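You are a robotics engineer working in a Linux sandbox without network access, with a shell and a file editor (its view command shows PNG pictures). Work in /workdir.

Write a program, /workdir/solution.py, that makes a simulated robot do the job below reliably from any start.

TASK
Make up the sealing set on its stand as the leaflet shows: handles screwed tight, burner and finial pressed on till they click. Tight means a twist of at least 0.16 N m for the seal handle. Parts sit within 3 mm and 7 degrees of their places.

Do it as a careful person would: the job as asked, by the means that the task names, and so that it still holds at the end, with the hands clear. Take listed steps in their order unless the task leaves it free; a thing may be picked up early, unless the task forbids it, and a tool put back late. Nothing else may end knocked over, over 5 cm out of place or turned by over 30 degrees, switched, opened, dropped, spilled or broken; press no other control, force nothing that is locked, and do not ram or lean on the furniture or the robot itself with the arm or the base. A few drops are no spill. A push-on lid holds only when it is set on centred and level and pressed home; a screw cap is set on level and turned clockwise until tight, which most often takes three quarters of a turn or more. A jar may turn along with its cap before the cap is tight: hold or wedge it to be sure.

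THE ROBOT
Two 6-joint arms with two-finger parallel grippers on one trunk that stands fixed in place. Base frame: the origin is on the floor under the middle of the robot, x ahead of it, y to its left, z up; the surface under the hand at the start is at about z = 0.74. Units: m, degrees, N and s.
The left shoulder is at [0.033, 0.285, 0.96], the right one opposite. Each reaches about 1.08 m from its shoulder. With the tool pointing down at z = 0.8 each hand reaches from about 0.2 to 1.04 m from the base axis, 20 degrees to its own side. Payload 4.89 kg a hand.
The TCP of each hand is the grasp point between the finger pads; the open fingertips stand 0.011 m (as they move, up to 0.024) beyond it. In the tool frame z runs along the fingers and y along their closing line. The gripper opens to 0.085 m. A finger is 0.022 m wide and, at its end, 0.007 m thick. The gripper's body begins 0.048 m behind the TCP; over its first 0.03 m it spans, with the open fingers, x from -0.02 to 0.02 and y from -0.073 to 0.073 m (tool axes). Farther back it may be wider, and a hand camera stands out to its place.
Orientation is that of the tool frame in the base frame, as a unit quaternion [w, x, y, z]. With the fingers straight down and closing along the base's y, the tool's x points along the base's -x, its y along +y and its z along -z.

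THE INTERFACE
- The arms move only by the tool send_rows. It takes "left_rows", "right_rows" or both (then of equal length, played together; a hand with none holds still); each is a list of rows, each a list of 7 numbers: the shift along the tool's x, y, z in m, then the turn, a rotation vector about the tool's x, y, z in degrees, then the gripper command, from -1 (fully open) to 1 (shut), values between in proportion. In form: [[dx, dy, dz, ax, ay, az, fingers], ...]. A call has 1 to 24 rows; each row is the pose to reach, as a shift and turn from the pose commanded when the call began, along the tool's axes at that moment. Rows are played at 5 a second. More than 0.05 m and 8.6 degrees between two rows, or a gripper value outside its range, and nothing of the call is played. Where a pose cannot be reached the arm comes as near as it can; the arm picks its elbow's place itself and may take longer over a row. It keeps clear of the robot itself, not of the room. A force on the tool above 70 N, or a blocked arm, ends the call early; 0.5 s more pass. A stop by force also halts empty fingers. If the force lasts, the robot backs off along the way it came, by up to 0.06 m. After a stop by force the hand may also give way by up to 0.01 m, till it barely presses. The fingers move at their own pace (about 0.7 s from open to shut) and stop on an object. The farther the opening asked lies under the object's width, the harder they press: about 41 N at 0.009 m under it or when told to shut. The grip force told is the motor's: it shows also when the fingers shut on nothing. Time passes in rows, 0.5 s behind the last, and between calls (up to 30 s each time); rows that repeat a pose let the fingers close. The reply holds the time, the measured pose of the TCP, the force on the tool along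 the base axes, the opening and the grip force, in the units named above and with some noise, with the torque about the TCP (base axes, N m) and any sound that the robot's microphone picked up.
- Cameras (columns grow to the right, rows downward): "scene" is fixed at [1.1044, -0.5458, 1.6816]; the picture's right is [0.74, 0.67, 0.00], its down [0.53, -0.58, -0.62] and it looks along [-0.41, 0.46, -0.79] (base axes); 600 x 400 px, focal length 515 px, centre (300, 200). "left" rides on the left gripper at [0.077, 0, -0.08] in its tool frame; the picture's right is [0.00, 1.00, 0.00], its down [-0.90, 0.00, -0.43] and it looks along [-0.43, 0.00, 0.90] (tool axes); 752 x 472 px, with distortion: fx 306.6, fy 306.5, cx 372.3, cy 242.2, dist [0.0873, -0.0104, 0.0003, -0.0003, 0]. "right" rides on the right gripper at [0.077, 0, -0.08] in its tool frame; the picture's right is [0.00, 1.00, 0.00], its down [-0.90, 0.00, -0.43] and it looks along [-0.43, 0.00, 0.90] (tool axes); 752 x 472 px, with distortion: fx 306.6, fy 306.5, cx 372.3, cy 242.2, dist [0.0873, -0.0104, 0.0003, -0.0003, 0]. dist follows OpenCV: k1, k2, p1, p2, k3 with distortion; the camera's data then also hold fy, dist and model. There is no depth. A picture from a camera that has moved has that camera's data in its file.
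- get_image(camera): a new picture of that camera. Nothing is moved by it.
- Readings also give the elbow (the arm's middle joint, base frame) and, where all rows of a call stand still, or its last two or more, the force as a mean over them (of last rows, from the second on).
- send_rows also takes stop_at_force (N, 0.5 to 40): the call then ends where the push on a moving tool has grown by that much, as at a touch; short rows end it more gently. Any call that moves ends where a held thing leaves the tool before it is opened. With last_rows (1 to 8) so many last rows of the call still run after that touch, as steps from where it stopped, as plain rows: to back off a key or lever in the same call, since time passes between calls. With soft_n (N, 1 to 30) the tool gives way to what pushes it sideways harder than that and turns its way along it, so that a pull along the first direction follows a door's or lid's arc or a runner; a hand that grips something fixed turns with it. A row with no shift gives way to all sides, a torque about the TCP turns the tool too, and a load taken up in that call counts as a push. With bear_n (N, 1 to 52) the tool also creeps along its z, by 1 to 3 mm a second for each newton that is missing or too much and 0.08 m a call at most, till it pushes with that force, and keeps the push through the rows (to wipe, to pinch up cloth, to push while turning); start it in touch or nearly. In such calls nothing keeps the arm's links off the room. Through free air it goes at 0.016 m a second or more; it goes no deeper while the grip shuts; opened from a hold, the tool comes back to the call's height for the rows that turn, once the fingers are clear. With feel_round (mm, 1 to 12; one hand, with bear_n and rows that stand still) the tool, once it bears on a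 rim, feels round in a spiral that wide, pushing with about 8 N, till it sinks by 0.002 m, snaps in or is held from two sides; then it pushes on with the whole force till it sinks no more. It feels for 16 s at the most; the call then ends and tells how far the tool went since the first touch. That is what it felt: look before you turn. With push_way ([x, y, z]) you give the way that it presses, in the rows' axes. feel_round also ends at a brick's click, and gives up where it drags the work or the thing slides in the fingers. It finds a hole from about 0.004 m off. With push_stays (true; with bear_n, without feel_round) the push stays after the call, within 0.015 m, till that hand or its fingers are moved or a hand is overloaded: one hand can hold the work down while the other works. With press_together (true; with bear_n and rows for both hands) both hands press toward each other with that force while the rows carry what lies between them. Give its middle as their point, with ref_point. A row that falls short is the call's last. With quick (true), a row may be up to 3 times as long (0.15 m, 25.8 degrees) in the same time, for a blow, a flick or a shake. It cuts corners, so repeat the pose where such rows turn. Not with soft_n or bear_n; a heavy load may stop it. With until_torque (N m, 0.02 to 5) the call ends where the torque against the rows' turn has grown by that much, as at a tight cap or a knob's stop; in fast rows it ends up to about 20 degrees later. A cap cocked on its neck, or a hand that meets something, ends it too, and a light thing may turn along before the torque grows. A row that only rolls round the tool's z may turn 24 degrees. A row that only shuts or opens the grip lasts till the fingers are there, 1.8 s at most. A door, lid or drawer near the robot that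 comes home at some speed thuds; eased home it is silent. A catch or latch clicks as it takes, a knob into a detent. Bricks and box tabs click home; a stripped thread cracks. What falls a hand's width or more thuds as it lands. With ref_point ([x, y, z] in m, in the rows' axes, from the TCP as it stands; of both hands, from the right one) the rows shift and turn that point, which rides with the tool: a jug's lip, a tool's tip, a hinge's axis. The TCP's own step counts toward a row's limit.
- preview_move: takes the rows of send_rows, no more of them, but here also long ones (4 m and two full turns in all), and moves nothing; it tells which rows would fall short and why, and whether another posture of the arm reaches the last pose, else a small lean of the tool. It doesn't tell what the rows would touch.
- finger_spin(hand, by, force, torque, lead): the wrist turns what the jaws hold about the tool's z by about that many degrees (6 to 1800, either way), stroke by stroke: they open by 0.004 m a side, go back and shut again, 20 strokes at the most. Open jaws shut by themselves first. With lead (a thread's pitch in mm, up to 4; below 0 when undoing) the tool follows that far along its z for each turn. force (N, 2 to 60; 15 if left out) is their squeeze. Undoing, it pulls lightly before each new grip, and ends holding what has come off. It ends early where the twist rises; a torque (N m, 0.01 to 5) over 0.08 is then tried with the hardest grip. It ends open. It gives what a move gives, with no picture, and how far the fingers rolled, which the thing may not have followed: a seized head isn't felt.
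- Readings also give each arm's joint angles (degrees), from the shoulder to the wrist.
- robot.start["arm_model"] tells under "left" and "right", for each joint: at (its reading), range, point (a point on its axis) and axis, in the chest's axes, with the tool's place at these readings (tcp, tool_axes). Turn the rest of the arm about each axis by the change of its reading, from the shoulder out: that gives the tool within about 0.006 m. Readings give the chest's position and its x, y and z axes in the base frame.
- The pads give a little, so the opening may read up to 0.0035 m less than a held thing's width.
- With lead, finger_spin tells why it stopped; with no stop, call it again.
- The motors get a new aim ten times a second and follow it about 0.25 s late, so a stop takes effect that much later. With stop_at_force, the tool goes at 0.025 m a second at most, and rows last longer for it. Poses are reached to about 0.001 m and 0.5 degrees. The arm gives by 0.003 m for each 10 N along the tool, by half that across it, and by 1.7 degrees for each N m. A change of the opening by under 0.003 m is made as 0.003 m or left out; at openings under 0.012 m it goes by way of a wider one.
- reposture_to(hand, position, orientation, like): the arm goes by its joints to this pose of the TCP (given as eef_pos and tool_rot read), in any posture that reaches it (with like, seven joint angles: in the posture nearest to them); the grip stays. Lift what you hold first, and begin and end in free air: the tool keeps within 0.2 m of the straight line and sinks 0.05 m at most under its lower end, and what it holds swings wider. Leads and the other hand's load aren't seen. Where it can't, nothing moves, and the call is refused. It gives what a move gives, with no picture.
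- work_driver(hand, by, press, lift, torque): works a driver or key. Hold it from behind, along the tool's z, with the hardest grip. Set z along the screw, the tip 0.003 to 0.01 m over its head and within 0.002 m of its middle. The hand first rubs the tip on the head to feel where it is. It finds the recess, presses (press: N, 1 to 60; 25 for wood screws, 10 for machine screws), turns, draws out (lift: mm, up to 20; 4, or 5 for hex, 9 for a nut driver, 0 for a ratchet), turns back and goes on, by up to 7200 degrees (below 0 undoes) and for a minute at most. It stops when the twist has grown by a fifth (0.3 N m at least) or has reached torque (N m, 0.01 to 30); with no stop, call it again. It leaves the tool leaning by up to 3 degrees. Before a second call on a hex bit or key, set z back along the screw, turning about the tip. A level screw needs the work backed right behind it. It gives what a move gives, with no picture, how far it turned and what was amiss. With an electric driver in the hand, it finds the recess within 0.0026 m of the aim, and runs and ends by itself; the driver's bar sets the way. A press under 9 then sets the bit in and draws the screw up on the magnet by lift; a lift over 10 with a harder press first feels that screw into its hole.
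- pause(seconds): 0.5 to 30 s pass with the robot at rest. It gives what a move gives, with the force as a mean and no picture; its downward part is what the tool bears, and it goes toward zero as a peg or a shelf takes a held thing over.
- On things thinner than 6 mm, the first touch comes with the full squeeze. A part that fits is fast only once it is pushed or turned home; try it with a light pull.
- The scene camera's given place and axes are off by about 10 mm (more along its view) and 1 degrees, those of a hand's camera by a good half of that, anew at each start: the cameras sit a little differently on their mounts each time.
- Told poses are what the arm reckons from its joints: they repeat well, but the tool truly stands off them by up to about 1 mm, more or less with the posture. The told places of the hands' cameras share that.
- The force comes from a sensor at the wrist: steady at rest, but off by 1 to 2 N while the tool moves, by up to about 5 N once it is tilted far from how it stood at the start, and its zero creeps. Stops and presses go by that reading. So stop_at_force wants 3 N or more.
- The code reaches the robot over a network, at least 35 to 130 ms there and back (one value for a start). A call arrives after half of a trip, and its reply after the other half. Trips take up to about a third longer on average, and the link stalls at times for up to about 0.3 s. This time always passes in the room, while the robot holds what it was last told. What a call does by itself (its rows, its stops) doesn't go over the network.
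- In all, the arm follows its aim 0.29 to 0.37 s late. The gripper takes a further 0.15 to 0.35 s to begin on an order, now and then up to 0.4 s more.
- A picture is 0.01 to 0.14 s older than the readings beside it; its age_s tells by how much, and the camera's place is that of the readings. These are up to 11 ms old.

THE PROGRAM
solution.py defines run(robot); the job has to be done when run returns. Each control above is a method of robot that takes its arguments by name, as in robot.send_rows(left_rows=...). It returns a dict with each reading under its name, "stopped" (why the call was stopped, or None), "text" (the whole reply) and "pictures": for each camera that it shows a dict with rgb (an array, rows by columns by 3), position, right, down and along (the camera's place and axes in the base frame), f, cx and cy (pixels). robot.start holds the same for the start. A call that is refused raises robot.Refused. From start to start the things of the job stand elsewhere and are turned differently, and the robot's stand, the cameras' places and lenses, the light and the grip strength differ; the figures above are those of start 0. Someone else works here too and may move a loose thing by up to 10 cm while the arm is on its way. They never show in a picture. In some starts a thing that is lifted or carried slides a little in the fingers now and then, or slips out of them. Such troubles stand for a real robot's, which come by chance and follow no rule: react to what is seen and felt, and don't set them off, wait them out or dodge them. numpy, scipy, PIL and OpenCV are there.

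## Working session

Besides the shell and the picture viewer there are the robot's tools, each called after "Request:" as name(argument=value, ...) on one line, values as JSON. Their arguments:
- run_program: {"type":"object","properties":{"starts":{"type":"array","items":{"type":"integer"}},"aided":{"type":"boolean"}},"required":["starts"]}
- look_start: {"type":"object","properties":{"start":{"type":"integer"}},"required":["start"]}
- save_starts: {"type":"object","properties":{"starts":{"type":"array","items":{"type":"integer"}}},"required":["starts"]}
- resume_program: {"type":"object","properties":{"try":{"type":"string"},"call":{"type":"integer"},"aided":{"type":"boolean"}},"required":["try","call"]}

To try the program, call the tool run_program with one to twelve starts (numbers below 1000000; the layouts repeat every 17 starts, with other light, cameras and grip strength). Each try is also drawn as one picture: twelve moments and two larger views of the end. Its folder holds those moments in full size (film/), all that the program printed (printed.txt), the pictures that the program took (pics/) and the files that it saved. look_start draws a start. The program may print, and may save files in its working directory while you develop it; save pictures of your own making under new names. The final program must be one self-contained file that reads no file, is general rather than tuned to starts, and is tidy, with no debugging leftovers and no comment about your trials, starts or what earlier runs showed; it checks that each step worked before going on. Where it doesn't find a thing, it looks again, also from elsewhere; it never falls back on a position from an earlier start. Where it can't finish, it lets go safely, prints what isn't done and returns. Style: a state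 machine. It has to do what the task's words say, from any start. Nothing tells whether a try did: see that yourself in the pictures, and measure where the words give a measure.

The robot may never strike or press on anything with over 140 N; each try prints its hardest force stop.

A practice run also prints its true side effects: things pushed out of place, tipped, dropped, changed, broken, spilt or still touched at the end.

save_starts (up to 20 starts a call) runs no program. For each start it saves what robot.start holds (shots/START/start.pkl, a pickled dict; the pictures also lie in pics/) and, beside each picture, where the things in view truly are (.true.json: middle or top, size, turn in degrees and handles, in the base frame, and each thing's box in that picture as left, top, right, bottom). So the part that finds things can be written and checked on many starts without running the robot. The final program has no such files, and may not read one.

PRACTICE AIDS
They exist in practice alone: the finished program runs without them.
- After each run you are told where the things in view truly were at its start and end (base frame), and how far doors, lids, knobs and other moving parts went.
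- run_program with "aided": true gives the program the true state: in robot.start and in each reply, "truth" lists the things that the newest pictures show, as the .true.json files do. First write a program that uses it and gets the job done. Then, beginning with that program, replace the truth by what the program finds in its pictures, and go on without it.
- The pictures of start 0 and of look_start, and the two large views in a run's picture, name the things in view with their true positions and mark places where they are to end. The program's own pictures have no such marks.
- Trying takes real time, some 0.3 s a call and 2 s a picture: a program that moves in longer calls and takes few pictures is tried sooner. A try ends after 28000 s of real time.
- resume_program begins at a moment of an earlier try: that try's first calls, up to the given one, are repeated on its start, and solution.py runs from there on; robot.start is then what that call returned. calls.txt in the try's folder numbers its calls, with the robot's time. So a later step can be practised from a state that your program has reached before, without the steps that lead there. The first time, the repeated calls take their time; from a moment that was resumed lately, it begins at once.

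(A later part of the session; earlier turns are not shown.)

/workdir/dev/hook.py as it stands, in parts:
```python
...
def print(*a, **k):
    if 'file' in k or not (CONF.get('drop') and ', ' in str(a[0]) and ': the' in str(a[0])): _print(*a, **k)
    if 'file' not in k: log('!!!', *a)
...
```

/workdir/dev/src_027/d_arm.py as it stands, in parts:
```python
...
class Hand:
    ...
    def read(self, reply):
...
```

Request:
run_program(starts=[571286,684915,22579,687399,400321,439677,536952,245352,832669,49057,238695,327963])

```text
start 571286: the program ran to its end; ended at 930 s after 438 calls; force stops 0; side effects: none; picture: runs/027_start571286/film.png
truly, at the start (base frame, m): sealing stand middle [0.677, -0.092, 0.777], turned 0.0 degrees; seal die middle [0.745, -0.428, 0.769], turned 97.0 degrees; seal ferrule middle [0.679, -0.429, 0.751], turned 91.0 degrees; seal die middle [0.743, -0.368, 0.769], turned 86.0 degrees; seal ferrule middle [0.677, -0.369, 0.751], turned 91.0 degrees; seal die middle [0.742, -0.308, 0.769], turned 94.0 degrees; seal ferrule middle [0.676, -0.309, 0.751], turned 91.0 degrees; spirit lamp middle [0.663, 0.102, 0.769], turned 93.0 degrees; lamp snuffer middle [0.642, 0.227, 0.758], turned 91.0 degrees; ribbon spool middle [0.721, 0.176, 0.753], turned 91.0 degrees; ribbon spool middle [0.734, 0.303, 0.748], turned 25.0 degrees; wax baton middle [0.571, 0.227, 0.79], turned 91.0 degrees; wax baton middle [0.573, 0.143, 0.79], turned 91.0 degrees; wax baton middle [0.574, 0.101, 0.79], turned 91.0 degrees; wax baton middle [0.572, 0.185, 0.79], turned 91.0 degrees; seal handle middle [0.611, -0.431, 0.779], turned 91.0 degrees
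truly, at the end (base frame, m): sealing stand middle [0.677, -0.092, 0.777], turned 0.0 degrees; seal die middle [0.703, -0.047, 0.778], turned 88.0 degrees; seal ferrule middle [0.578, -0.048, 0.786], turned 139.0 degrees; seal die middle [0.579, -0.048, 0.778], turned 88.0 degrees; seal ferrule middle [0.702, -0.047, 0.786], turned 124.0 degrees; seal die middle [0.641, -0.047, 0.778], turned 88.0 degrees; seal ferrule middle [0.641, -0.048, 0.786], turned 104.0 degrees; spirit lamp middle [0.771, -0.049, 0.778], turned 124.0 degrees; lamp snuffer middle [0.771, -0.049, 0.821], turned 61.0 degrees; ribbon spool middle [0.766, -0.134, 0.776], turned 77.0 degrees; ribbon spool middle [0.766, -0.134, 0.793], turned -95.0 degrees; wax baton middle [0.62, -0.143, 0.799], turned -180.0 degrees; wax baton middle [0.578, -0.143, 0.799], turned -180.0 degrees; wax baton middle [0.662, -0.142, 0.799], turned 90.0 degrees; wax baton middle [0.704, -0.142, 0.799], turned 90.0 degrees; seal handle middle [0.579, -0.048, 0.826], turned -73.0 degrees
lamp, APPROACH: a red baton nearby is not where it was
The sealing set is made up.

start 684915: the program ran to its end; ended at 1022 s after 482 calls; force stops 0; side effects: none; picture: runs/027_start684915/film.png
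truly, at the start (base frame, m): sealing stand middle [0.723, -0.044, 0.777], turned 73.0 degrees; seal die middle [0.718, -0.375, 0.769], turned 83.0 degrees; seal ferrule middle [0.654, -0.36, 0.751], turned 77.0 degrees; seal die middle [0.731, -0.317, 0.769], turned 72.0 degrees; seal ferrule middle [0.646, -0.293, 0.751], turned -13.0 degrees; seal die middle [0.745, -0.258, 0.769], turned 80.0 degrees; seal ferrule middle [0.68, -0.243, 0.751], turned 77.0 degrees; spirit lamp middle [0.738, 0.157, 0.769], turned -43.0 degrees; lamp snuffer middle [0.778, 0.285, 0.758], turned 77.0 degrees; ribbon spool middle [0.843, 0.216, 0.753], turned 77.0 degrees; ribbon spool middle [0.827, 0.149, 0.753], turned 77.0 degrees; wax baton middle [0.709, 0.302, 0.79], turned 77.0 degrees; wax baton middle [0.691, 0.22, 0.79], turned 77.0 degrees; wax baton middle [0.681, 0.179, 0.79], turned 77.0 degrees; wax baton middle [0.7, 0.261, 0.79], turned 77.0 degrees; seal handle middle [0.587, -0.345, 0.779], turned 77.0 degrees
truly, at the end (base frame, m): sealing stand middle [0.723, -0.044, 0.777], turned 73.0 degrees; seal die middle [0.669, -0.065, 0.778], turned 71.0 degrees; seal ferrule middle [0.688, -0.006, 0.786], turned 101.0 degrees; seal die middle [0.688, -0.006, 0.778], turned 71.0 degrees; seal ferrule middle [0.651, -0.124, 0.786], turned -5.0 degrees; seal die middle [0.651, -0.124, 0.778], turned 70.0 degrees; seal ferrule middle [0.669, -0.065, 0.786], turned 87.0 degrees; spirit lamp middle [0.709, 0.058, 0.778], turned -45.0 degrees; lamp snuffer middle [0.71, 0.058, 0.821], turned 60.0 degrees; ribbon spool middle [0.79, 0.028, 0.776], turned 30.0 degrees; ribbon spool middle [0.789, 0.028, 0.793], turned 75.0 degrees; wax baton middle [0.742, -0.154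, 0.799], turned -17.0 degrees; wax baton middle [0.754, -0.114, 0.799], turned -107.0 degrees; wax baton middle [0.766, -0.074, 0.799], turned -17.0 degrees; wax baton middle [0.778, -0.034, 0.799], turned -17.0 degrees; seal handle middle [0.669, -0.065, 0.826], turned -101.0 degrees
die 1, CARRY: the right arm was stopped on its way
handle 3, GRASP: the right arm was stopped on its way
The sealing set is made up.

start 22579: the program ran to its end; ended at 866 s after 429 calls; force stops 0; side effects: none; picture: runs/027_start22579/film.png
truly, at the start (base frame, m): sealing stand middle [0.75, -0.046, 0.777], turned 75.0 degrees; seal die middle [0.722, -0.369, 0.769], turned 82.0 degrees; seal ferrule middle [0.658, -0.353, 0.751], turned 76.0 degrees; seal die middle [0.736, -0.311, 0.769], turned 71.0 degrees; seal ferrule middle [0.672, -0.27, 0.751], turned -7.0 degrees; seal die middle [0.759, -0.267, 0.769], turned 36.0 degrees; seal ferrule middle [0.704, -0.223, 0.751], turned 144.0 degrees; spirit lamp middle [0.763, 0.158, 0.769], turned 77.0 degrees; lamp snuffer middle [0.79, 0.275, 0.758], turned 77.0 degrees; ribbon spool middle [0.845, 0.262, 0.753], turned -21.0 degrees; ribbon spool middle [0.839, 0.138, 0.753], turned 77.0 degrees; wax baton middle [0.721, 0.291, 0.79], turned 77.0 degrees; wax baton middle [0.702, 0.21, 0.79], turned 77.0 degrees; wax baton middle [0.693, 0.169, 0.79], turned 77.0 degrees; wax baton middle [0.711, 0.25, 0.79], turned 77.0 degrees; seal handle middle [0.592, -0.337, 0.779], turned 76.0 degrees
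truly, at the end (base frame, m): sealing stand middle [0.75, -0.046, 0.777], turned 75.0 degrees; seal die middle [0.68, -0.128, 0.778], turned 72.0 degrees; seal ferrule middle [0.697, -0.069, 0.786], turned 78.0 degrees; seal die middle [0.697, -0.068, 0.778], turned 72.0 degrees; seal ferrule middle [0.681, -0.128, 0.786], turned 5.0 degrees; seal die middle [0.714, -0.009, 0.778], turned -18.0 degrees; seal ferrule middle [0.714, -0.009, 0.786], turned 95.0 degrees; spirit lamp middle [0.734, 0.056, 0.778], turned 32.0 degrees; lamp snuffer middle [0.734, 0.056, 0.821], turned 62.0 degrees; ribbon spool middle [0.814, 0.028, 0.776], turned -21.0 degrees; ribbon spool middle [0.814, 0.028, 0.793], turned 77.0 degrees; wax baton middle [0.783, -0.115, 0.799], turned -105.0 degrees; wax baton middle [0.771, -0.155, 0.799], turned -14.0 degrees; wax baton middle [0.794, -0.074, 0.799], turned -15.0 degrees; wax baton middle [0.805, -0.035, 0.799], turned -16.0 degrees; seal handle middle [0.697, -0.068, 0.826], turned -112.0 degrees
The sealing set is made up.

start 687399: the program ran to its end; ended at 949 s after 451 calls; force stops 0; side effects: none; picture: runs/027_start687399/film.png
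truly, at the start (base frame, m): sealing stand middle [0.717, -0.11, 0.777], turned 78.0 degrees; seal die middle [0.728, -0.436, 0.769], turned 86.0 degrees; seal ferrule middle [0.663, -0.424, 0.751], turned 80.0 degrees; seal die middle [0.738, -0.377, 0.769], turned 75.0 degrees; seal ferrule middle [0.673, -0.365, 0.751], turned 80.0 degrees; seal die middle [0.749, -0.318, 0.769], turned 83.0 degrees; seal ferrule middle [0.71, -0.299, 0.751], turned -34.0 degrees; spirit lamp middle [0.735, 0.108, 0.769], turned 80.0 degrees; lamp snuffer middle [0.756, 0.227, 0.758], turned 80.0 degrees; ribbon spool middle [0.891, 0.283, 0.748], turned -173.0 degrees; ribbon spool middle [0.811, 0.093, 0.753], turned 80.0 degrees; wax baton middle [0.686, 0.24, 0.79], turned 80.0 degrees; wax baton middle [0.671, 0.157, 0.79], turned 80.0 degrees; wax baton middle [0.664, 0.116, 0.79], turned 80.0 degrees; wax baton middle [0.679, 0.199, 0.79], turned 80.0 degrees; seal handle middle [0.596, -0.412, 0.779], turned 80.0 degrees
truly, at the end (base frame, m): sealing stand middle [0.717, -0.11, 0.777], turned 78.0 degrees; seal die middle [0.678, -0.075, 0.778], turned 76.0 degrees; seal ferrule middle [0.653, -0.196, 0.786], turned 95.0 degrees; seal die middle [0.666, -0.136, 0.778], turned 76.0 degrees; seal die middle [0.653, -0.196, 0.778], turned 76.0 degrees; seal ferrule middle [0.678, -0.075, 0.786], turned -97.0 degrees; spirit lamp middle [0.695, -0.009, 0.778], turned 83.0 degrees; lamp snuffer middle [0.695, -0.009, 0.821], turned 53.0 degrees; ribbon spool middle [0.776, -0.032, 0.776], turned 131.0 degrees; ribbon spool middle [0.776, -0.032, 0.793], turned 69.0 degrees; wax baton middle [0.754, -0.177, 0.799], turned 78.0 degrees; wax baton middle [0.746, -0.218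, 0.799], turned -11.0 degrees; wax baton middle [0.763, -0.136, 0.799], turned 168.0 degrees; wax baton middle [0.771, -0.094, 0.799], turned 169.0 degrees; seal handle middle [0.653, -0.196, 0.826], turned -97.0 degrees; seal handle middle [0.666, -0.136, 0.826], turned -111.0 degrees
The sealing set is made up.

start 400321: the program ran to its end; ended at 1063 s after 522 calls; force stops 0; side effects: none; picture: runs/027_start400321/film.png
truly, at the start (base frame, m): sealing stand middle [0.807, -0.043, 0.777], turned -163.0 degrees; seal die middle [0.898, -0.337, 0.769], turned 107.0 degrees; seal ferrule middle [0.833, -0.349, 0.751], turned 101.0 degrees; seal die middle [0.886, -0.278, 0.769], turned 96.0 degrees; seal ferrule middle [0.821, -0.29, 0.751], turned 101.0 degrees; seal die middle [0.886, -0.211, 0.769], turned 105.0 degrees; seal ferrule middle [0.785, -0.225, 0.751], turned -158.0 degrees; spirit lamp middle [0.709, 0.174, 0.769], turned 101.0 degrees; lamp snuffer middle [0.686, 0.291, 0.758], turned 101.0 degrees; ribbon spool middle [0.811, 0.418, 0.748], turned -10.0 degrees; ribbon spool middle [0.786, 0.187, 0.753], turned 101.0 degrees; wax baton middle [0.616, 0.279, 0.79], turned 101.0 degrees; wax baton middle [0.632, 0.196, 0.79], turned 101.0 degrees; wax baton middle [0.64, 0.155, 0.79], turned 101.0 degrees; wax baton middle [0.624, 0.238, 0.79], turned 101.0 degrees; seal handle middle [0.766, -0.362, 0.779], turned 101.0 degrees
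truly, at the end (base frame, m): sealing stand middle [0.807, -0.043, 0.777], turned -163.0 degrees; seal die middle [0.796, -0.094, 0.778], turned 105.0 degrees; seal ferrule middle [0.855, -0.076, 0.786], turned 115.0 degrees; seal die middle [0.914, -0.057, 0.778], turned 105.0 degrees; seal ferrule middle [0.914, -0.058, 0.786], turned 116.0 degrees; seal die middle [0.855, -0.076, 0.778], turned 105.0 degrees; seal ferrule middle [0.795, -0.094, 0.786], turned -158.0 degrees; spirit lamp middle [0.73, -0.111, 0.778], turned 88.0 degrees; lamp snuffer middle [0.729, -0.112, 0.821], turned 73.0 degrees; ribbon spool middle [0.71, -0.028, 0.776], turned -50.0 degrees; ribbon spool middle [0.71, -0.028, 0.793], turned 74.0 degrees; wax baton middle [0.888, 0.034, 0.799], turned -163.0 degrees; wax baton middle [0.848, 0.022, 0.799], turned -162.0 degrees; wax baton middle [0.807, 0.009, 0.799], turned 107.0 degrees; wax baton middle [0.768, -0.003, 0.799], turned 107.0 degrees; seal handle middle [0.855, -0.076, 0.826], turned -89.0 degrees
finial, GRASP: the left arm was stopped on its way
The sealing set is made up.

start 439677: the program ran to its end; ended at 909 s after 438 calls; force stops 0; side effects: none; picture: runs/027_start439677/film.png
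truly, at the start (base frame, m): sealing stand middle [0.761, -0.037, 0.777], turned 83.0 degrees; seal die middle [0.755, -0.365, 0.769], turned 85.0 degrees; seal ferrule middle [0.691, -0.352, 0.751], turned 79.0 degrees; seal die middle [0.76, -0.232, 0.769], turned -151.0 degrees; seal ferrule middle [0.702, -0.294, 0.751], turned 79.0 degrees; seal die middle [0.805, -0.233, 0.769], turned -103.0 degrees; seal ferrule middle [0.714, -0.235, 0.751], turned 79.0 degrees; spirit lamp middle [0.772, 0.179, 0.769], turned 79.0 degrees; lamp snuffer middle [0.795, 0.297, 0.758], turned 79.0 degrees; ribbon spool middle [0.949, 0.352, 0.748], turned 33.0 degrees; ribbon spool middle [0.848, 0.162, 0.753], turned 79.0 degrees; wax baton middle [0.725, 0.311, 0.79], turned 79.0 degrees; wax baton middle [0.709, 0.229, 0.79], turned 79.0 degrees; wax baton middle [0.701, 0.187, 0.79], turned 79.0 degrees; wax baton middle [0.717, 0.27, 0.79], turned 79.0 degrees; seal handle middle [0.624, -0.339, 0.779], turned 79.0 degrees
truly, at the end (base frame, m): sealing stand middle [0.761, -0.037, 0.777], turned 83.0 degrees; seal die middle [0.705, -0.129, 0.778], turned 81.0 degrees; seal ferrule middle [0.721, -0.006, 0.786], turned 99.0 degrees; seal die middle [0.72, -0.006, 0.778], turned 171.0 degrees; seal ferrule middle [0.705, -0.13, 0.786], turned 84.0 degrees; seal die middle [0.713, -0.068, 0.778], turned -99.0 degrees; seal ferrule middle [0.713, -0.068, 0.786], turned 99.0 degrees; spirit lamp middle [0.73, 0.061, 0.778], turned 43.0 degrees; lamp snuffer middle [0.73, 0.062, 0.821], turned 57.0 degrees; ribbon spool middle [0.814, 0.045, 0.776], turned -2.0 degrees; ribbon spool middle [0.814, 0.045, 0.793], turned 72.0 degrees; wax baton middle [0.799, -0.142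, 0.799], turned -7.0 degrees; wax baton middle [0.804, -0.101, 0.799], turned -97.0 degrees; wax baton middle [0.81, -0.06, 0.799], turned -7.0 degrees; wax baton middle [0.815, -0.017, 0.799], turned -6.0 degrees; seal handle middle [0.713, -0.068, 0.826], turned -108.0 degrees
burner, APPROACH: the part is not where it was
The sealing set is made up.

start 536952: the program ran to its end; ended at 2813 s after 729 calls; force stops 0; side effects: none; picture: runs/027_start536952/film.png
truly, at the start (base frame, m): sealing stand middle [0.735, 0.039, 0.777], turned 90.0 degrees; seal die middle [0.82, -0.279, 0.769], turned 97.0 degrees; seal ferrule middle [0.754, -0.281, 0.751], turned 91.0 degrees; seal die middle [0.818, -0.219, 0.769], turned 86.0 degrees; seal ferrule middle [0.745, -0.194, 0.751], turned -91.0 degrees; seal die middle [0.817, -0.159, 0.769], turned 94.0 degrees; seal ferrule middle [0.767, -0.146, 0.751], turned -170.0 degrees; spirit lamp middle [0.719, 0.255, 0.769], turned 91.0 degrees; lamp snuffer middle [0.716, 0.375, 0.758], turned 91.0 degrees; ribbon spool middle [0.795, 0.324, 0.753], turned 91.0 degrees; ribbon spool middle [0.797, 0.255, 0.753], turned 91.0 degrees; wax baton middle [0.645, 0.375, 0.79], turned 91.0 degrees; wax baton middle [0.647, 0.291, 0.79], turned 91.0 degrees; wax baton middle [0.648, 0.249, 0.79], turned 91.0 degrees; wax baton middle [0.646, 0.333, 0.79], turned 91.0 degrees; seal handle middle [0.686, -0.283, 0.779], turned 91.0 degrees
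truly, at the end (base frame, m): sealing stand middle [0.735, 0.039, 0.777], turned 90.0 degrees; seal die middle [0.69, 0.003, 0.778], turned 90.0 degrees; seal ferrule middle [0.689, -0.059, 0.786], turned 107.0 degrees; seal die middle [0.69, 0.065, 0.779], turned 90.0 degrees; seal ferrule middle [0.69, 0.004, 0.786], turned -125.0 degrees; seal die middle [0.689, -0.06, 0.778], turned 90.0 degrees; seal ferrule middle [0.767, -0.146, 0.751], turned -170.0 degrees; spirit lamp middle [0.719, 0.255, 0.769], turned 91.0 degrees; lamp snuffer middle [0.716, 0.375, 0.758], turned 91.0 degrees; ribbon spool middle [0.795, 0.324, 0.753], turned 91.0 degrees; ribbon spool middle [0.797, 0.255, 0.753], turned 91.0 degrees; wax baton middle [0.645, 0.375, 0.79], turned 91.0 degrees; wax baton middle [0.647, 0.291, 0.79], turned 91.0 degrees; wax baton middle [0.648, 0.249, 0.79], turned 91.0 degrees; wax baton middle [0.646, 0.333, 0.79], turned 91.0 degrees; seal handle middle [0.686, -0.283, 0.779], turned 91.0 degrees
ferrule 3, PLAN: no part can be got at
ferrule 3, PLAN: no part can be got at
ferrule 3, PLAN: no part can be got at
ferrule 3, PLAN: no part can be got at
ferrule 3, FIND: the part is nowhere to be seen
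ferrule 3, FIND: the part is nowhere to be seen
ferrule 3, FIND: the part is nowhere to be seen
ferrule 3, FIND: the part is nowhere to be seen
ferrule 3, FIND: the part is nowhere to be seen
ferrule 3, FIND: the part is nowhere to be seen
ferrule 3, FIND: the part is nowhere to be seen
ferrule 3, FIND: the part is nowhere to be seen
ferrule 3, FIND: the part is nowhere to be seen
Not done: ferrule 3, handle 1, handle 2, handle 3, lamp, burner, snuffer, green spool, red spool, finial, baton 1 (red), baton 2 (red), baton 3 (green), baton 4 (blue)

start 245352: the program ran to its end; ended at 909 s after 436 calls; force stops 0; side effects: none; picture: runs/027_start245352/film.png
truly, at the start (base frame, m): sealing stand middle [0.771, 0.259, 0.777], turned 20.0 degrees; seal die middle [0.858, -0.056, 0.769], turned 111.0 degrees; seal ferrule middle [0.794, -0.073, 0.751], turned 105.0 degrees; seal die middle [0.843, 0.002, 0.769], turned 100.0 degrees; seal ferrule middle [0.779, -0.015, 0.751], turned 105.0 degrees; seal die middle [0.828, 0.06, 0.769], turned 108.0 degrees; seal ferrule middle [0.764, 0.043, 0.751], turned 105.0 degrees; spirit lamp middle [0.637, 0.441, 0.769], turned 105.0 degrees; lamp snuffer middle [0.607, 0.557, 0.758], turned 105.0 degrees; ribbon spool middle [0.724, 0.676, 0.748], turned -126.0 degrees; ribbon spool middle [0.713, 0.459, 0.753], turned 105.0 degrees; wax baton middle [0.538, 0.54, 0.79], turned 105.0 degrees; wax baton middle [0.559, 0.459, 0.79], turned 105.0 degrees; wax baton middle [0.57, 0.418, 0.79], turned 105.0 degrees; wax baton middle [0.549, 0.5, 0.79], turned 105.0 degrees; seal handle middle [0.728, -0.09, 0.779], turned 105.0 degrees
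truly, at the end (base frame, m): sealing stand middle [0.771, 0.259, 0.777], turned 20.0 degrees; seal die middle [0.78, 0.31, 0.778], turned 107.0 degrees; seal ferrule middle [0.722, 0.288, 0.786], turned 137.0 degrees; seal die middle [0.722, 0.289, 0.778], turned 107.0 degrees; seal ferrule middle [0.78, 0.31, 0.786], turned 121.0 degrees; seal die middle [0.664, 0.267, 0.778], turned 107.0 degrees; seal ferrule middle [0.664, 0.268, 0.786], turned 121.0 degrees; spirit lamp middle [0.844, 0.332, 0.778], turned 95.0 degrees; lamp snuffer middle [0.843, 0.332, 0.821], turned 80.0 degrees; ribbon spool middle [0.869, 0.249, 0.776], turned -166.0 degrees; ribbon spool middle [0.869, 0.249, 0.793], turned 80.0 degrees; wax baton middle [0.694, 0.177, 0.799], turned 20.0 degrees; wax baton middle [0.734, 0.192, 0.799], turned 21.0 degrees; wax baton middle [0.773, 0.207, 0.799], turned 110.0 degrees; wax baton middle [0.812, 0.221, 0.799], turned 110.0 degrees; seal handle middle [0.664, 0.267, 0.826], turned -79.0 degrees
The sealing set is made up.

start 832669: the program ran to its end; ended at 948 s after 436 calls; force stops 0; side effects: none; picture: runs/027_start832669/film.png
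truly, at the start (base frame, m): sealing stand middle [0.793, 0.134, 0.777], turned -2.0 degrees; seal die middle [0.875, -0.141, 0.769], turned 107.0 degrees; seal ferrule middle [0.81, -0.153, 0.751], turned 101.0 degrees; seal die middle [0.864, -0.082, 0.769], turned 96.0 degrees; seal ferrule middle [0.799, -0.094, 0.751], turned 101.0 degrees; seal die middle [0.853, -0.023, 0.769], turned 104.0 degrees; seal ferrule middle [0.788, -0.035, 0.751], turned 101.0 degrees; spirit lamp middle [0.699, 0.367, 0.769], turned 18.0 degrees; lamp snuffer middle [0.669, 0.489, 0.758], turned 101.0 degrees; ribbon spool middle [0.755, 0.451, 0.753], turned 101.0 degrees; ribbon spool middle [0.768, 0.383, 0.753], turned 101.0 degrees; wax baton middle [0.599, 0.477, 0.79], turned 101.0 degrees; wax baton middle [0.614, 0.394, 0.79], turned 101.0 degrees; wax baton middle [0.622, 0.353, 0.79], turned 101.0 degrees; wax baton middle [0.606, 0.435, 0.79], turned 101.0 degrees; seal handle middle [0.743, -0.166, 0.779], turned 101.0 degrees
truly, at the end (base frame, m): sealing stand middle [0.793, 0.134, 0.777], turned -2.0 degrees; seal die middle [0.82, 0.178, 0.778], turned 176.0 degrees; seal die middle [0.758, 0.18, 0.778], turned 86.0 degrees; seal ferrule middle [0.758, 0.18, 0.786], turned 126.0 degrees; seal die middle [0.696, 0.182, 0.778], turned 86.0 degrees; seal ferrule middle [0.696, 0.181, 0.786], turned 66.0 degrees; spirit lamp middle [0.888, 0.174, 0.778], turned -29.0 degrees; lamp snuffer middle [0.888, 0.174, 0.821], turned 84.0 degrees; ribbon spool middle [0.879, 0.089, 0.776], turned 69.0 degrees; ribbon spool middle [0.879, 0.089, 0.793], turned 69.0 degrees; wax baton middle [0.691, 0.087, 0.799], turned -3.0 degrees; wax baton middle [0.733, 0.085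, 0.799], turned 178.0 degrees; wax baton middle [0.775, 0.084, 0.799], turned 88.0 degrees; wax baton middle [0.817, 0.082, 0.799], turned 88.0 degrees; seal handle middle [0.758, 0.18, 0.826], turned -81.0 degrees; seal handle middle [0.696, 0.182, 0.826], turned -79.0 degrees
lamp, APPROACH: a red baton nearby is not where it was
The sealing set is made up.

start 49057: the program ran to its end; ended at 948 s after 450 calls; force stops 0; side effects: none; picture: runs/027_start49057/film.png
truly, at the start (base frame, m): sealing stand middle [0.745, -0.02, 0.777], turned 81.0 degrees; seal die middle [0.761, -0.351, 0.769], turned 87.0 degrees; seal ferrule middle [0.696, -0.341, 0.751], turned 81.0 degrees; seal die middle [0.626, -0.29, 0.769], turned 174.0 degrees; seal ferrule middle [0.844, -0.181, 0.746], turned -9.0 degrees; seal die middle [0.76, -0.233, 0.769], turned 179.0 degrees; seal ferrule middle [0.719, -0.199, 0.751], turned 171.0 degrees; spirit lamp middle [0.744, 0.181, 0.769], turned 83.0 degrees; lamp snuffer middle [0.758, 0.3, 0.758], turned 83.0 degrees; ribbon spool middle [0.881, 0.398, 0.748], turned -129.0 degrees; ribbon spool middle [0.821, 0.17, 0.753], turned 83.0 degrees; wax baton middle [0.687, 0.309, 0.79], turned 83.0 degrees; wax baton middle [0.678, 0.225, 0.79], turned 83.0 degrees; wax baton middle [0.673, 0.184, 0.79], turned 83.0 degrees; wax baton middle [0.682, 0.267, 0.79], turned 83.0 degrees; seal handle middle [0.629, -0.331, 0.779], turned 81.0 degrees
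truly, at the end (base frame, m): sealing stand middle [0.745, -0.02, 0.777], turned 81.0 degrees; seal die middle [0.686, -0.11, 0.778], turned 79.0 degrees; seal ferrule middle [0.686, -0.109, 0.786], turned 100.0 degrees; seal die middle [0.705, 0.013, 0.778], turned 79.0 degrees; seal ferrule middle [0.696, -0.049, 0.786], turned -5.0 degrees; seal die middle [0.695, -0.048, 0.778], turned 169.0 degrees; seal ferrule middle [0.705, 0.013, 0.786], turned 115.0 degrees; spirit lamp middle [0.718, 0.079, 0.778], turned 45.0 degrees; lamp snuffer middle [0.717, 0.08, 0.821], turned 60.0 degrees; ribbon spool middle [0.8, 0.061, 0.776], turned -168.0 degrees; ribbon spool middle [0.8, 0.061, 0.793], turned 75.0 degrees; wax baton middle [0.779, -0.126, 0.799], turned -9.0 degrees; wax baton middle [0.786, -0.084, 0.799], turned 81.0 degrees; wax baton middle [0.793, -0.044, 0.799], turned -8.0 degrees; wax baton middle [0.799, -0.002, 0.799], turned -9.0 degrees; seal handle middle [0.686, -0.11, 0.826], turned -106.0 degrees
burner, APPROACH: a blue baton nearby is not where it was
finial, GRASP: the fingers shut to 0 mm, not on the part
The sealing set is made up.

start 238695: the program ran to its end; ended at 926 s after 434 calls; force stops 0; side effects: none; picture: runs/027_start238695/film.png
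truly, at the start (base frame, m): sealing stand middle [0.806, -0.039, 0.777], turned 7.0 degrees; seal die middle [0.83, -0.397, 0.769], turned 99.0 degrees; seal ferrule middle [0.764, -0.401, 0.751], turned 93.0 degrees; seal die middle [0.827, -0.337, 0.769], turned 88.0 degrees; seal ferrule middle [0.812, -0.269, 0.751], turned -146.0 degrees; seal die middle [0.682, -0.226, 0.764], turned 135.0 degrees; seal ferrule middle [0.759, -0.362, 0.751], turned 45.0 degrees; spirit lamp middle [0.714, 0.135, 0.769], turned 93.0 degrees; lamp snuffer middle [0.708, 0.254, 0.758], turned 93.0 degrees; ribbon spool middle [0.789, 0.206, 0.753], turned 93.0 degrees; ribbon spool middle [0.792, 0.137, 0.753], turned 93.0 degrees; wax baton middle [0.637, 0.252, 0.79], turned 93.0 degrees; wax baton middle [0.642, 0.168, 0.79], turned 93.0 degrees; wax baton middle [0.644, 0.126, 0.79], turned 93.0 degrees; wax baton middle [0.64, 0.21, 0.79], turned 93.0 degrees; seal handle middle [0.696, -0.404, 0.779], turned 93.0 degrees
truly, at the end (base frame, m): sealing stand middle [0.806, -0.039, 0.777], turned 7.0 degrees; seal die middle [0.826, 0.009, 0.778], turned 95.0 degrees; seal ferrule middle [0.703, -0.006, 0.786], turned 158.0 degrees; seal die middle [0.764, 0.001, 0.778], turned 95.0 degrees; seal ferrule middle [0.826, 0.01, 0.786], turned 159.0 degrees; seal die middle [0.703, -0.007, 0.778], turned -175.0 degrees; seal ferrule middle [0.765, 0.002, 0.786], turned 64.0 degrees; spirit lamp middle [0.894, 0.016, 0.778], turned 100.0 degrees; lamp snuffer middle [0.894, 0.017, 0.821], turned 71.0 degrees; ribbon spool middle [0.899, -0.07, 0.776], turned 70.0 degrees; ribbon spool middle [0.899, -0.07, 0.793], turned 100.0 degrees; wax baton middle [0.713, -0.101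, 0.799], turned 7.0 degrees; wax baton middle [0.755, -0.095, 0.799], turned 7.0 degrees; wax baton middle [0.797, -0.09, 0.799], turned 97.0 degrees; wax baton middle [0.838, -0.085, 0.799], turned 98.0 degrees; seal handle middle [0.764, 0.001, 0.826], turned -69.0 degrees
The sealing set is made up.

start 327963: the program ran to its end; ended at 1076 s after 473 calls; force stops 0; side effects: none; picture: runs/027_start327963/film.png
truly, at the start (base frame, m): sealing stand middle [0.709, 0.091, 0.777], turned -170.0 degrees; seal die middle [0.828, -0.224, 0.769], turned 108.0 degrees; seal ferrule middle [0.764, -0.237, 0.751], turned 102.0 degrees; seal die middle [0.694, -0.043, 0.764], turned -129.0 degrees; seal ferrule middle [0.84, -0.04, 0.746], turned -11.0 degrees; seal die middle [0.788, -0.027, 0.764], turned 128.0 degrees; seal ferrule middle [0.729, -0.101, 0.751], turned -171.0 degrees; spirit lamp middle [0.65, 0.212, 0.764], turned -81.0 degrees; lamp snuffer middle [0.609, 0.402, 0.758], turned 102.0 degrees; ribbon spool middle [0.696, 0.366, 0.753], turned 102.0 degrees; ribbon spool middle [0.649, 0.512, 0.748], turned 146.0 degrees; wax baton middle [0.539, 0.388, 0.79], turned 102.0 degrees; wax baton middle [0.556, 0.306, 0.79], turned 102.0 degrees; wax baton middle [0.565, 0.265, 0.79], turned 102.0 degrees; wax baton middle [0.548, 0.347, 0.79], turned 102.0 degrees; seal handle middle [0.697, -0.251, 0.779], turned 102.0 degrees
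truly, at the end (base frame, m): sealing stand middle [0.709, 0.091, 0.777], turned -170.0 degrees; seal die middle [0.692, 0.042, 0.778], turned 98.0 degrees; seal ferrule middle [0.814, 0.063, 0.786], turned 123.0 degrees; seal die middle [0.814, 0.064, 0.778], turned -81.0 degrees; seal ferrule middle [0.752, 0.053, 0.786], turned -44.0 degrees; seal die middle [0.753, 0.053, 0.778], turned -171.0 degrees; seal ferrule middle [0.692, 0.042, 0.786], turned -73.0 degrees; spirit lamp middle [0.624, 0.032, 0.778], turned -24.0 degrees; lamp snuffer middle [0.624, 0.033, 0.821], turned 62.0 degrees; ribbon spool middle [0.614, 0.118, 0.776], turned 86.0 degrees; ribbon spool middle [0.614, 0.118, 0.793], turned 110.0 degrees; wax baton middle [0.757, 0.151, 0.799], turned 10.0 degrees; wax baton middle [0.799, 0.159, 0.799], turned -170.0 degrees; wax baton middle [0.717, 0.143, 0.799], turned 101.0 degrees; wax baton middle [0.675, 0.136, 0.799], turned 101.0 degrees; seal handle middle [0.753, 0.053, 0.826], turned -75.0 degrees
handle 3, CARRY: the right arm was stopped on its way
lamp, APPROACH: the part is not where it was
The sealing set is made up.
```

```bash
cd /workdir; cp solution.py dev/solution_027.py; ls runs/027_start536952 runs/027_start536952/film; ls runs/027_start536952/pics | wc -l; ls runs/027_start536952/pics | head -8; grep -n get_image runs/027_start536952/calls.txt | sed -n '30,42p' | cut -c1-120; for r in runs/02[1-6]_*; do s=${r##*start}; if [ $((s%17)) = 7 ]; then echo $r; grep -A1 "== PLAN .ferrule" $r/log.txt | grep plan_step | cut -c1-170; fi; done
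```

```text
runs/027_start536952:
calls.txt
film
film.png
pics
printed.txt
solution.py

runs/027_start536952/film:
00_0s.png
01_40s.png
02_97s.png
03_172s.png
04_359s.png
05_549s.png
06_923s.png
07_1241s.png
08_1544s.png
09_1944s.png
10_2283s.png
11_2813s.png
642
000_left.json
000_left.png
000_right.json
000_right.png
000_scene.json
000_scene.png
001_scene.json
001_scene.png
86:86 171.9 s get_image
88:88 177.0 s get_image
94:94 187.5 s get_image
99:99 195.4 s get_image
101:101 199.8 s get_image
107:107 210.9 s get_image
112:112 218.8 s get_image
116:116 254.7 s get_image
118:118 257.4 s get_image
120:120 260.1 s get_image
123:123 292.9 s get_image
125:125 295.6 s get_image
127:127 298.3 s get_image
runs/022_start1010
   plan_step 2.2s: right cost 4.6 pitch 0 tip [0. 0. 4.] open 30.0 final True pick [ 754.13 -281.13  745.  ] tilt 0.0 az 0 yaw 0.0 goal [689.82 -58.81 780.33] tilt 0.0 az
   plan_step 1.6s: right cost 4.9 pitch 0 tip [0. 0. 4.] open 30.0 final True pick [ 744.71 -193.77  745.  ] tilt 0.0 az 0 yaw 75.0 goal [689.34   2.62 780.51] tilt 0.0 a
   plan_step 6.8s: right cost 14.4 pitch 15 tip [3. 0. 8.] open 30.0 final True pick [ 766.89 -144.87  745.  ] tilt 0.0 az 0 yaw 45.0 goal [689.57  65.27 780.4 ] tilt 0.0
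runs/025_start1605
   plan_step 2.1s: right cost 4.6 pitch 0 tip [0. 0. 4.] open 30.0 final True pick [ 753.48 -281.01  745.  ] tilt 0.0 az 0 yaw 0.0 goal [689.36 -58.94 779.38] tilt 0.0 az
   plan_step 1.5s: right cost 4.8 pitch 0 tip [0. 0. 4.] open 30.0 final True pick [ 744.32 -194.48  745.  ] tilt 0.0 az 0 yaw -30.0 goal [689.51   2.37 779.06] tilt 0.0 
   plan_step 7.9s: right cost 16.4 pitch 15 tip [3. 0. 8.] open 26.0 final True pick [ 766.16 -145.66  745.  ] tilt 0.0 az 0 yaw 30.0 goal [689.41  65.15 779.2 ] tilt 0.0
```

View /workdir/runs/027_start536952/film.png

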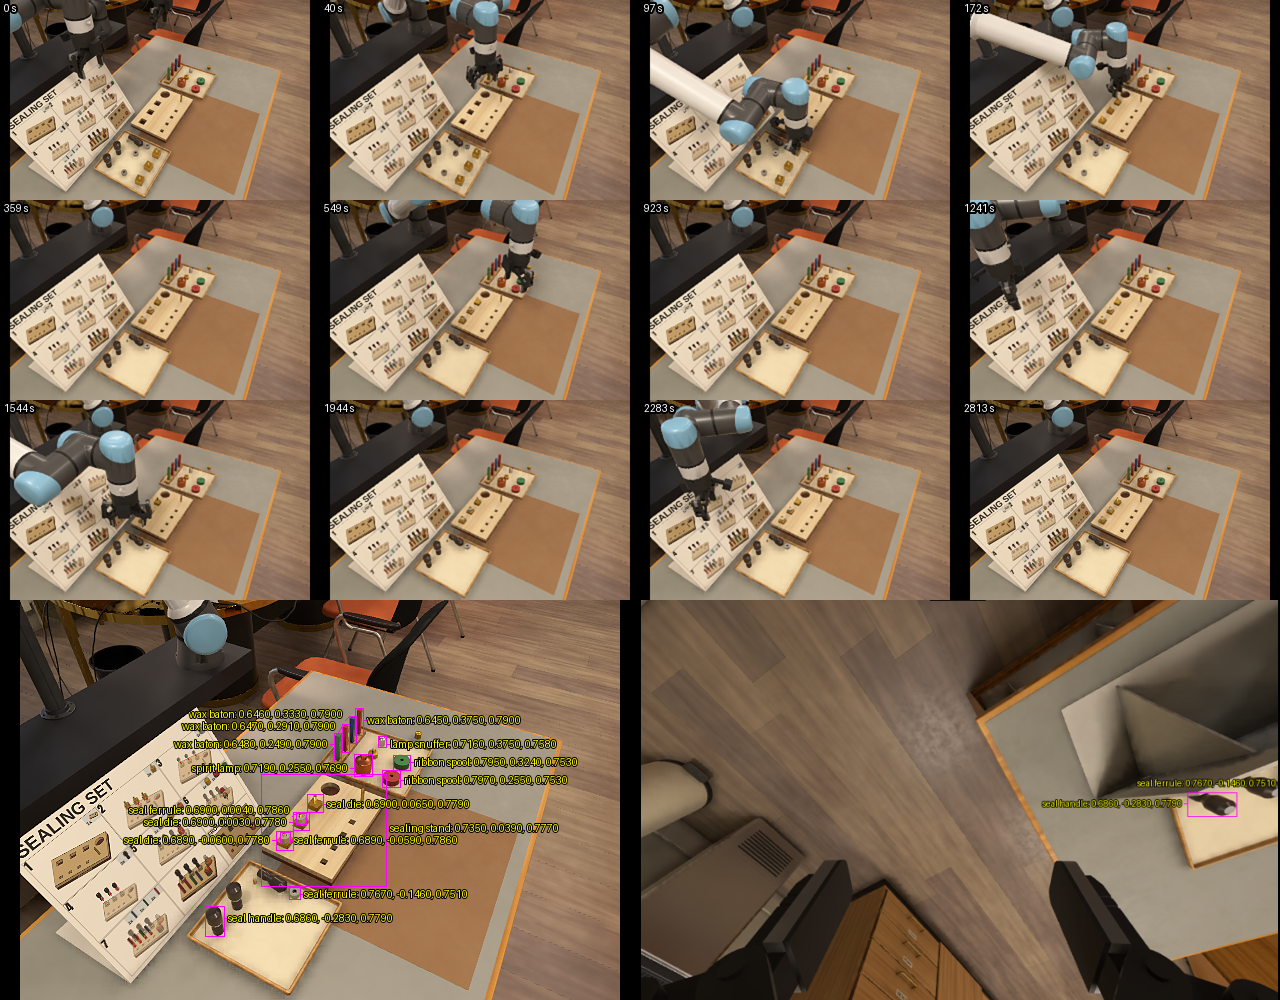

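```bash
cd /workdir/dev && cat > t_cost.py <<'EOF'
import glob,re,collections
D=collections.defaultdict(list)
for d in sorted(glob.glob('/workdir/runs/02[1-9]_*/log.txt')):
    s=int(d.split('start')[1].split('/')[0]); seen=set()
    for m in re.finditer(r'== PLAN \[([^]]*)\] after call (\d+)\n   plan_step (\S+)s: (\S+)(?: cost (\S+).*final (\w))?',open(d).read()):
        if m[1] in seen: continue
        seen.add(m[1]); D[s%17,m[1]].append((float(m[5] or 99),m[6],d[14:17]+':'+str(s)+':'+m[2]))
for k in sorted(D):
    if max(c for c,*_ in D[k])>7.5: print(k,' '.join(f'{c}{"" if f=="T" else "*"}' for c,f,_ in D[k]),max(D[k])[2])
EOF
python t_cost.py; ls ../runs/027_start536952/pics | grep png | sed -n '38,46p' | tr '\n' ' '; python - <<'EOF'
import cv2,glob,numpy as np
fs=sorted(glob.glob('/workdir/runs/027_start536952/pics/*.png'))[39:42]
cv2.imwrite('/workdir/dev/img/t.png',np.hstack([cv2.resize(cv2.imread(f)[110:290,280:480],None,fx=3,fy=3,interpolation=cv2.INTER_CUBIC) for f in fs]))
EOF
```

```text
(0, 'ferrule 1') 4.6 10.0 4.6 4.6 023:1003:124
(0, 'ferrule 2') 4.6 10.6 4.6 4.6 023:1003:164
(0, 'handle 1') 0.5 11.7 0.5 0.4 023:1003:190
(0, 'handle 3') 13.4* 13.1* 13.4* 14.0* 026:1615:245
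(1, 'handle 3') 17.2* 17.0* 022:1004:201
(2, 'handle 3') 14.4* 14.4* 14.4* 14.4* 025:1600:258
(3, 'finial') 9.3 9.3 024:1499:333
(4, 'handle 3') 15.5* 16.4* 99.0* 025:1602:448
(5, 'die 1') 9.5 9.5 9.5 025:1603:41
(5, 'ferrule 1') 10.0 10.0 10.0 025:1603:91
(5, 'handle 1') 9.7 9.7 9.7 025:1603:130
(5, 'handle 3') 14.2* 14.5* 14.5* 025:1603:387
(6, 'handle 3') 14.7* 14.7* 14.7* 12.7* 024:1502:201
(7, 'ferrule 3') 14.4 16.4 025:1605:136
(7, 'handle 3') 13.0* 13.7* 025:1605:243
(8, 'die 3') 8.2 8.2 8.2 8.2 025:1606:212
(8, 'handle 3') 16.7* 16.7* 17.0* 16.7* 024:1504:204
(9, 'die 2') 8.8 8.8 8.7 8.7 023:1012:71
(9, 'die 3') 11.3 11.2 11.1 11.3 025:1607:67
(9, 'ferrule 3') 10.0 10.0 10.0 10.0 025:1607:106
(9, 'handle 3') 13.7* 13.7* 13.4* 13.6* 023:1012:221
(10, 'handle 3') 12.8* 13.3* 13.3* 026:1608:253
(11, 'ferrule 3') 5.8 21.1* 6.2 023:1014:193
(11, 'handle 2') 12.9* 13.4* 12.7* 023:1014:276
(11, 'handle 3') 13.2* 13.5* 13.2* 023:1014:329
(12, 'ferrule 3') 7.5 7.6 7.8 026:1610:144
(12, 'handle 3') 10.1* 10.1* 026:1610:259
(15, 'finial') 8.1 8.1 026:1613:441
(15, 'handle 3') 10.3* 10.3* 026:1613:275
(16, 'handle 3') 14.2* 14.8* 026:1614:209
129_right.png 135_right.png 140_right.png 142_right.png 144_right.png 148_right.png 150_right.png 152_right.png 156_right.png 
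```

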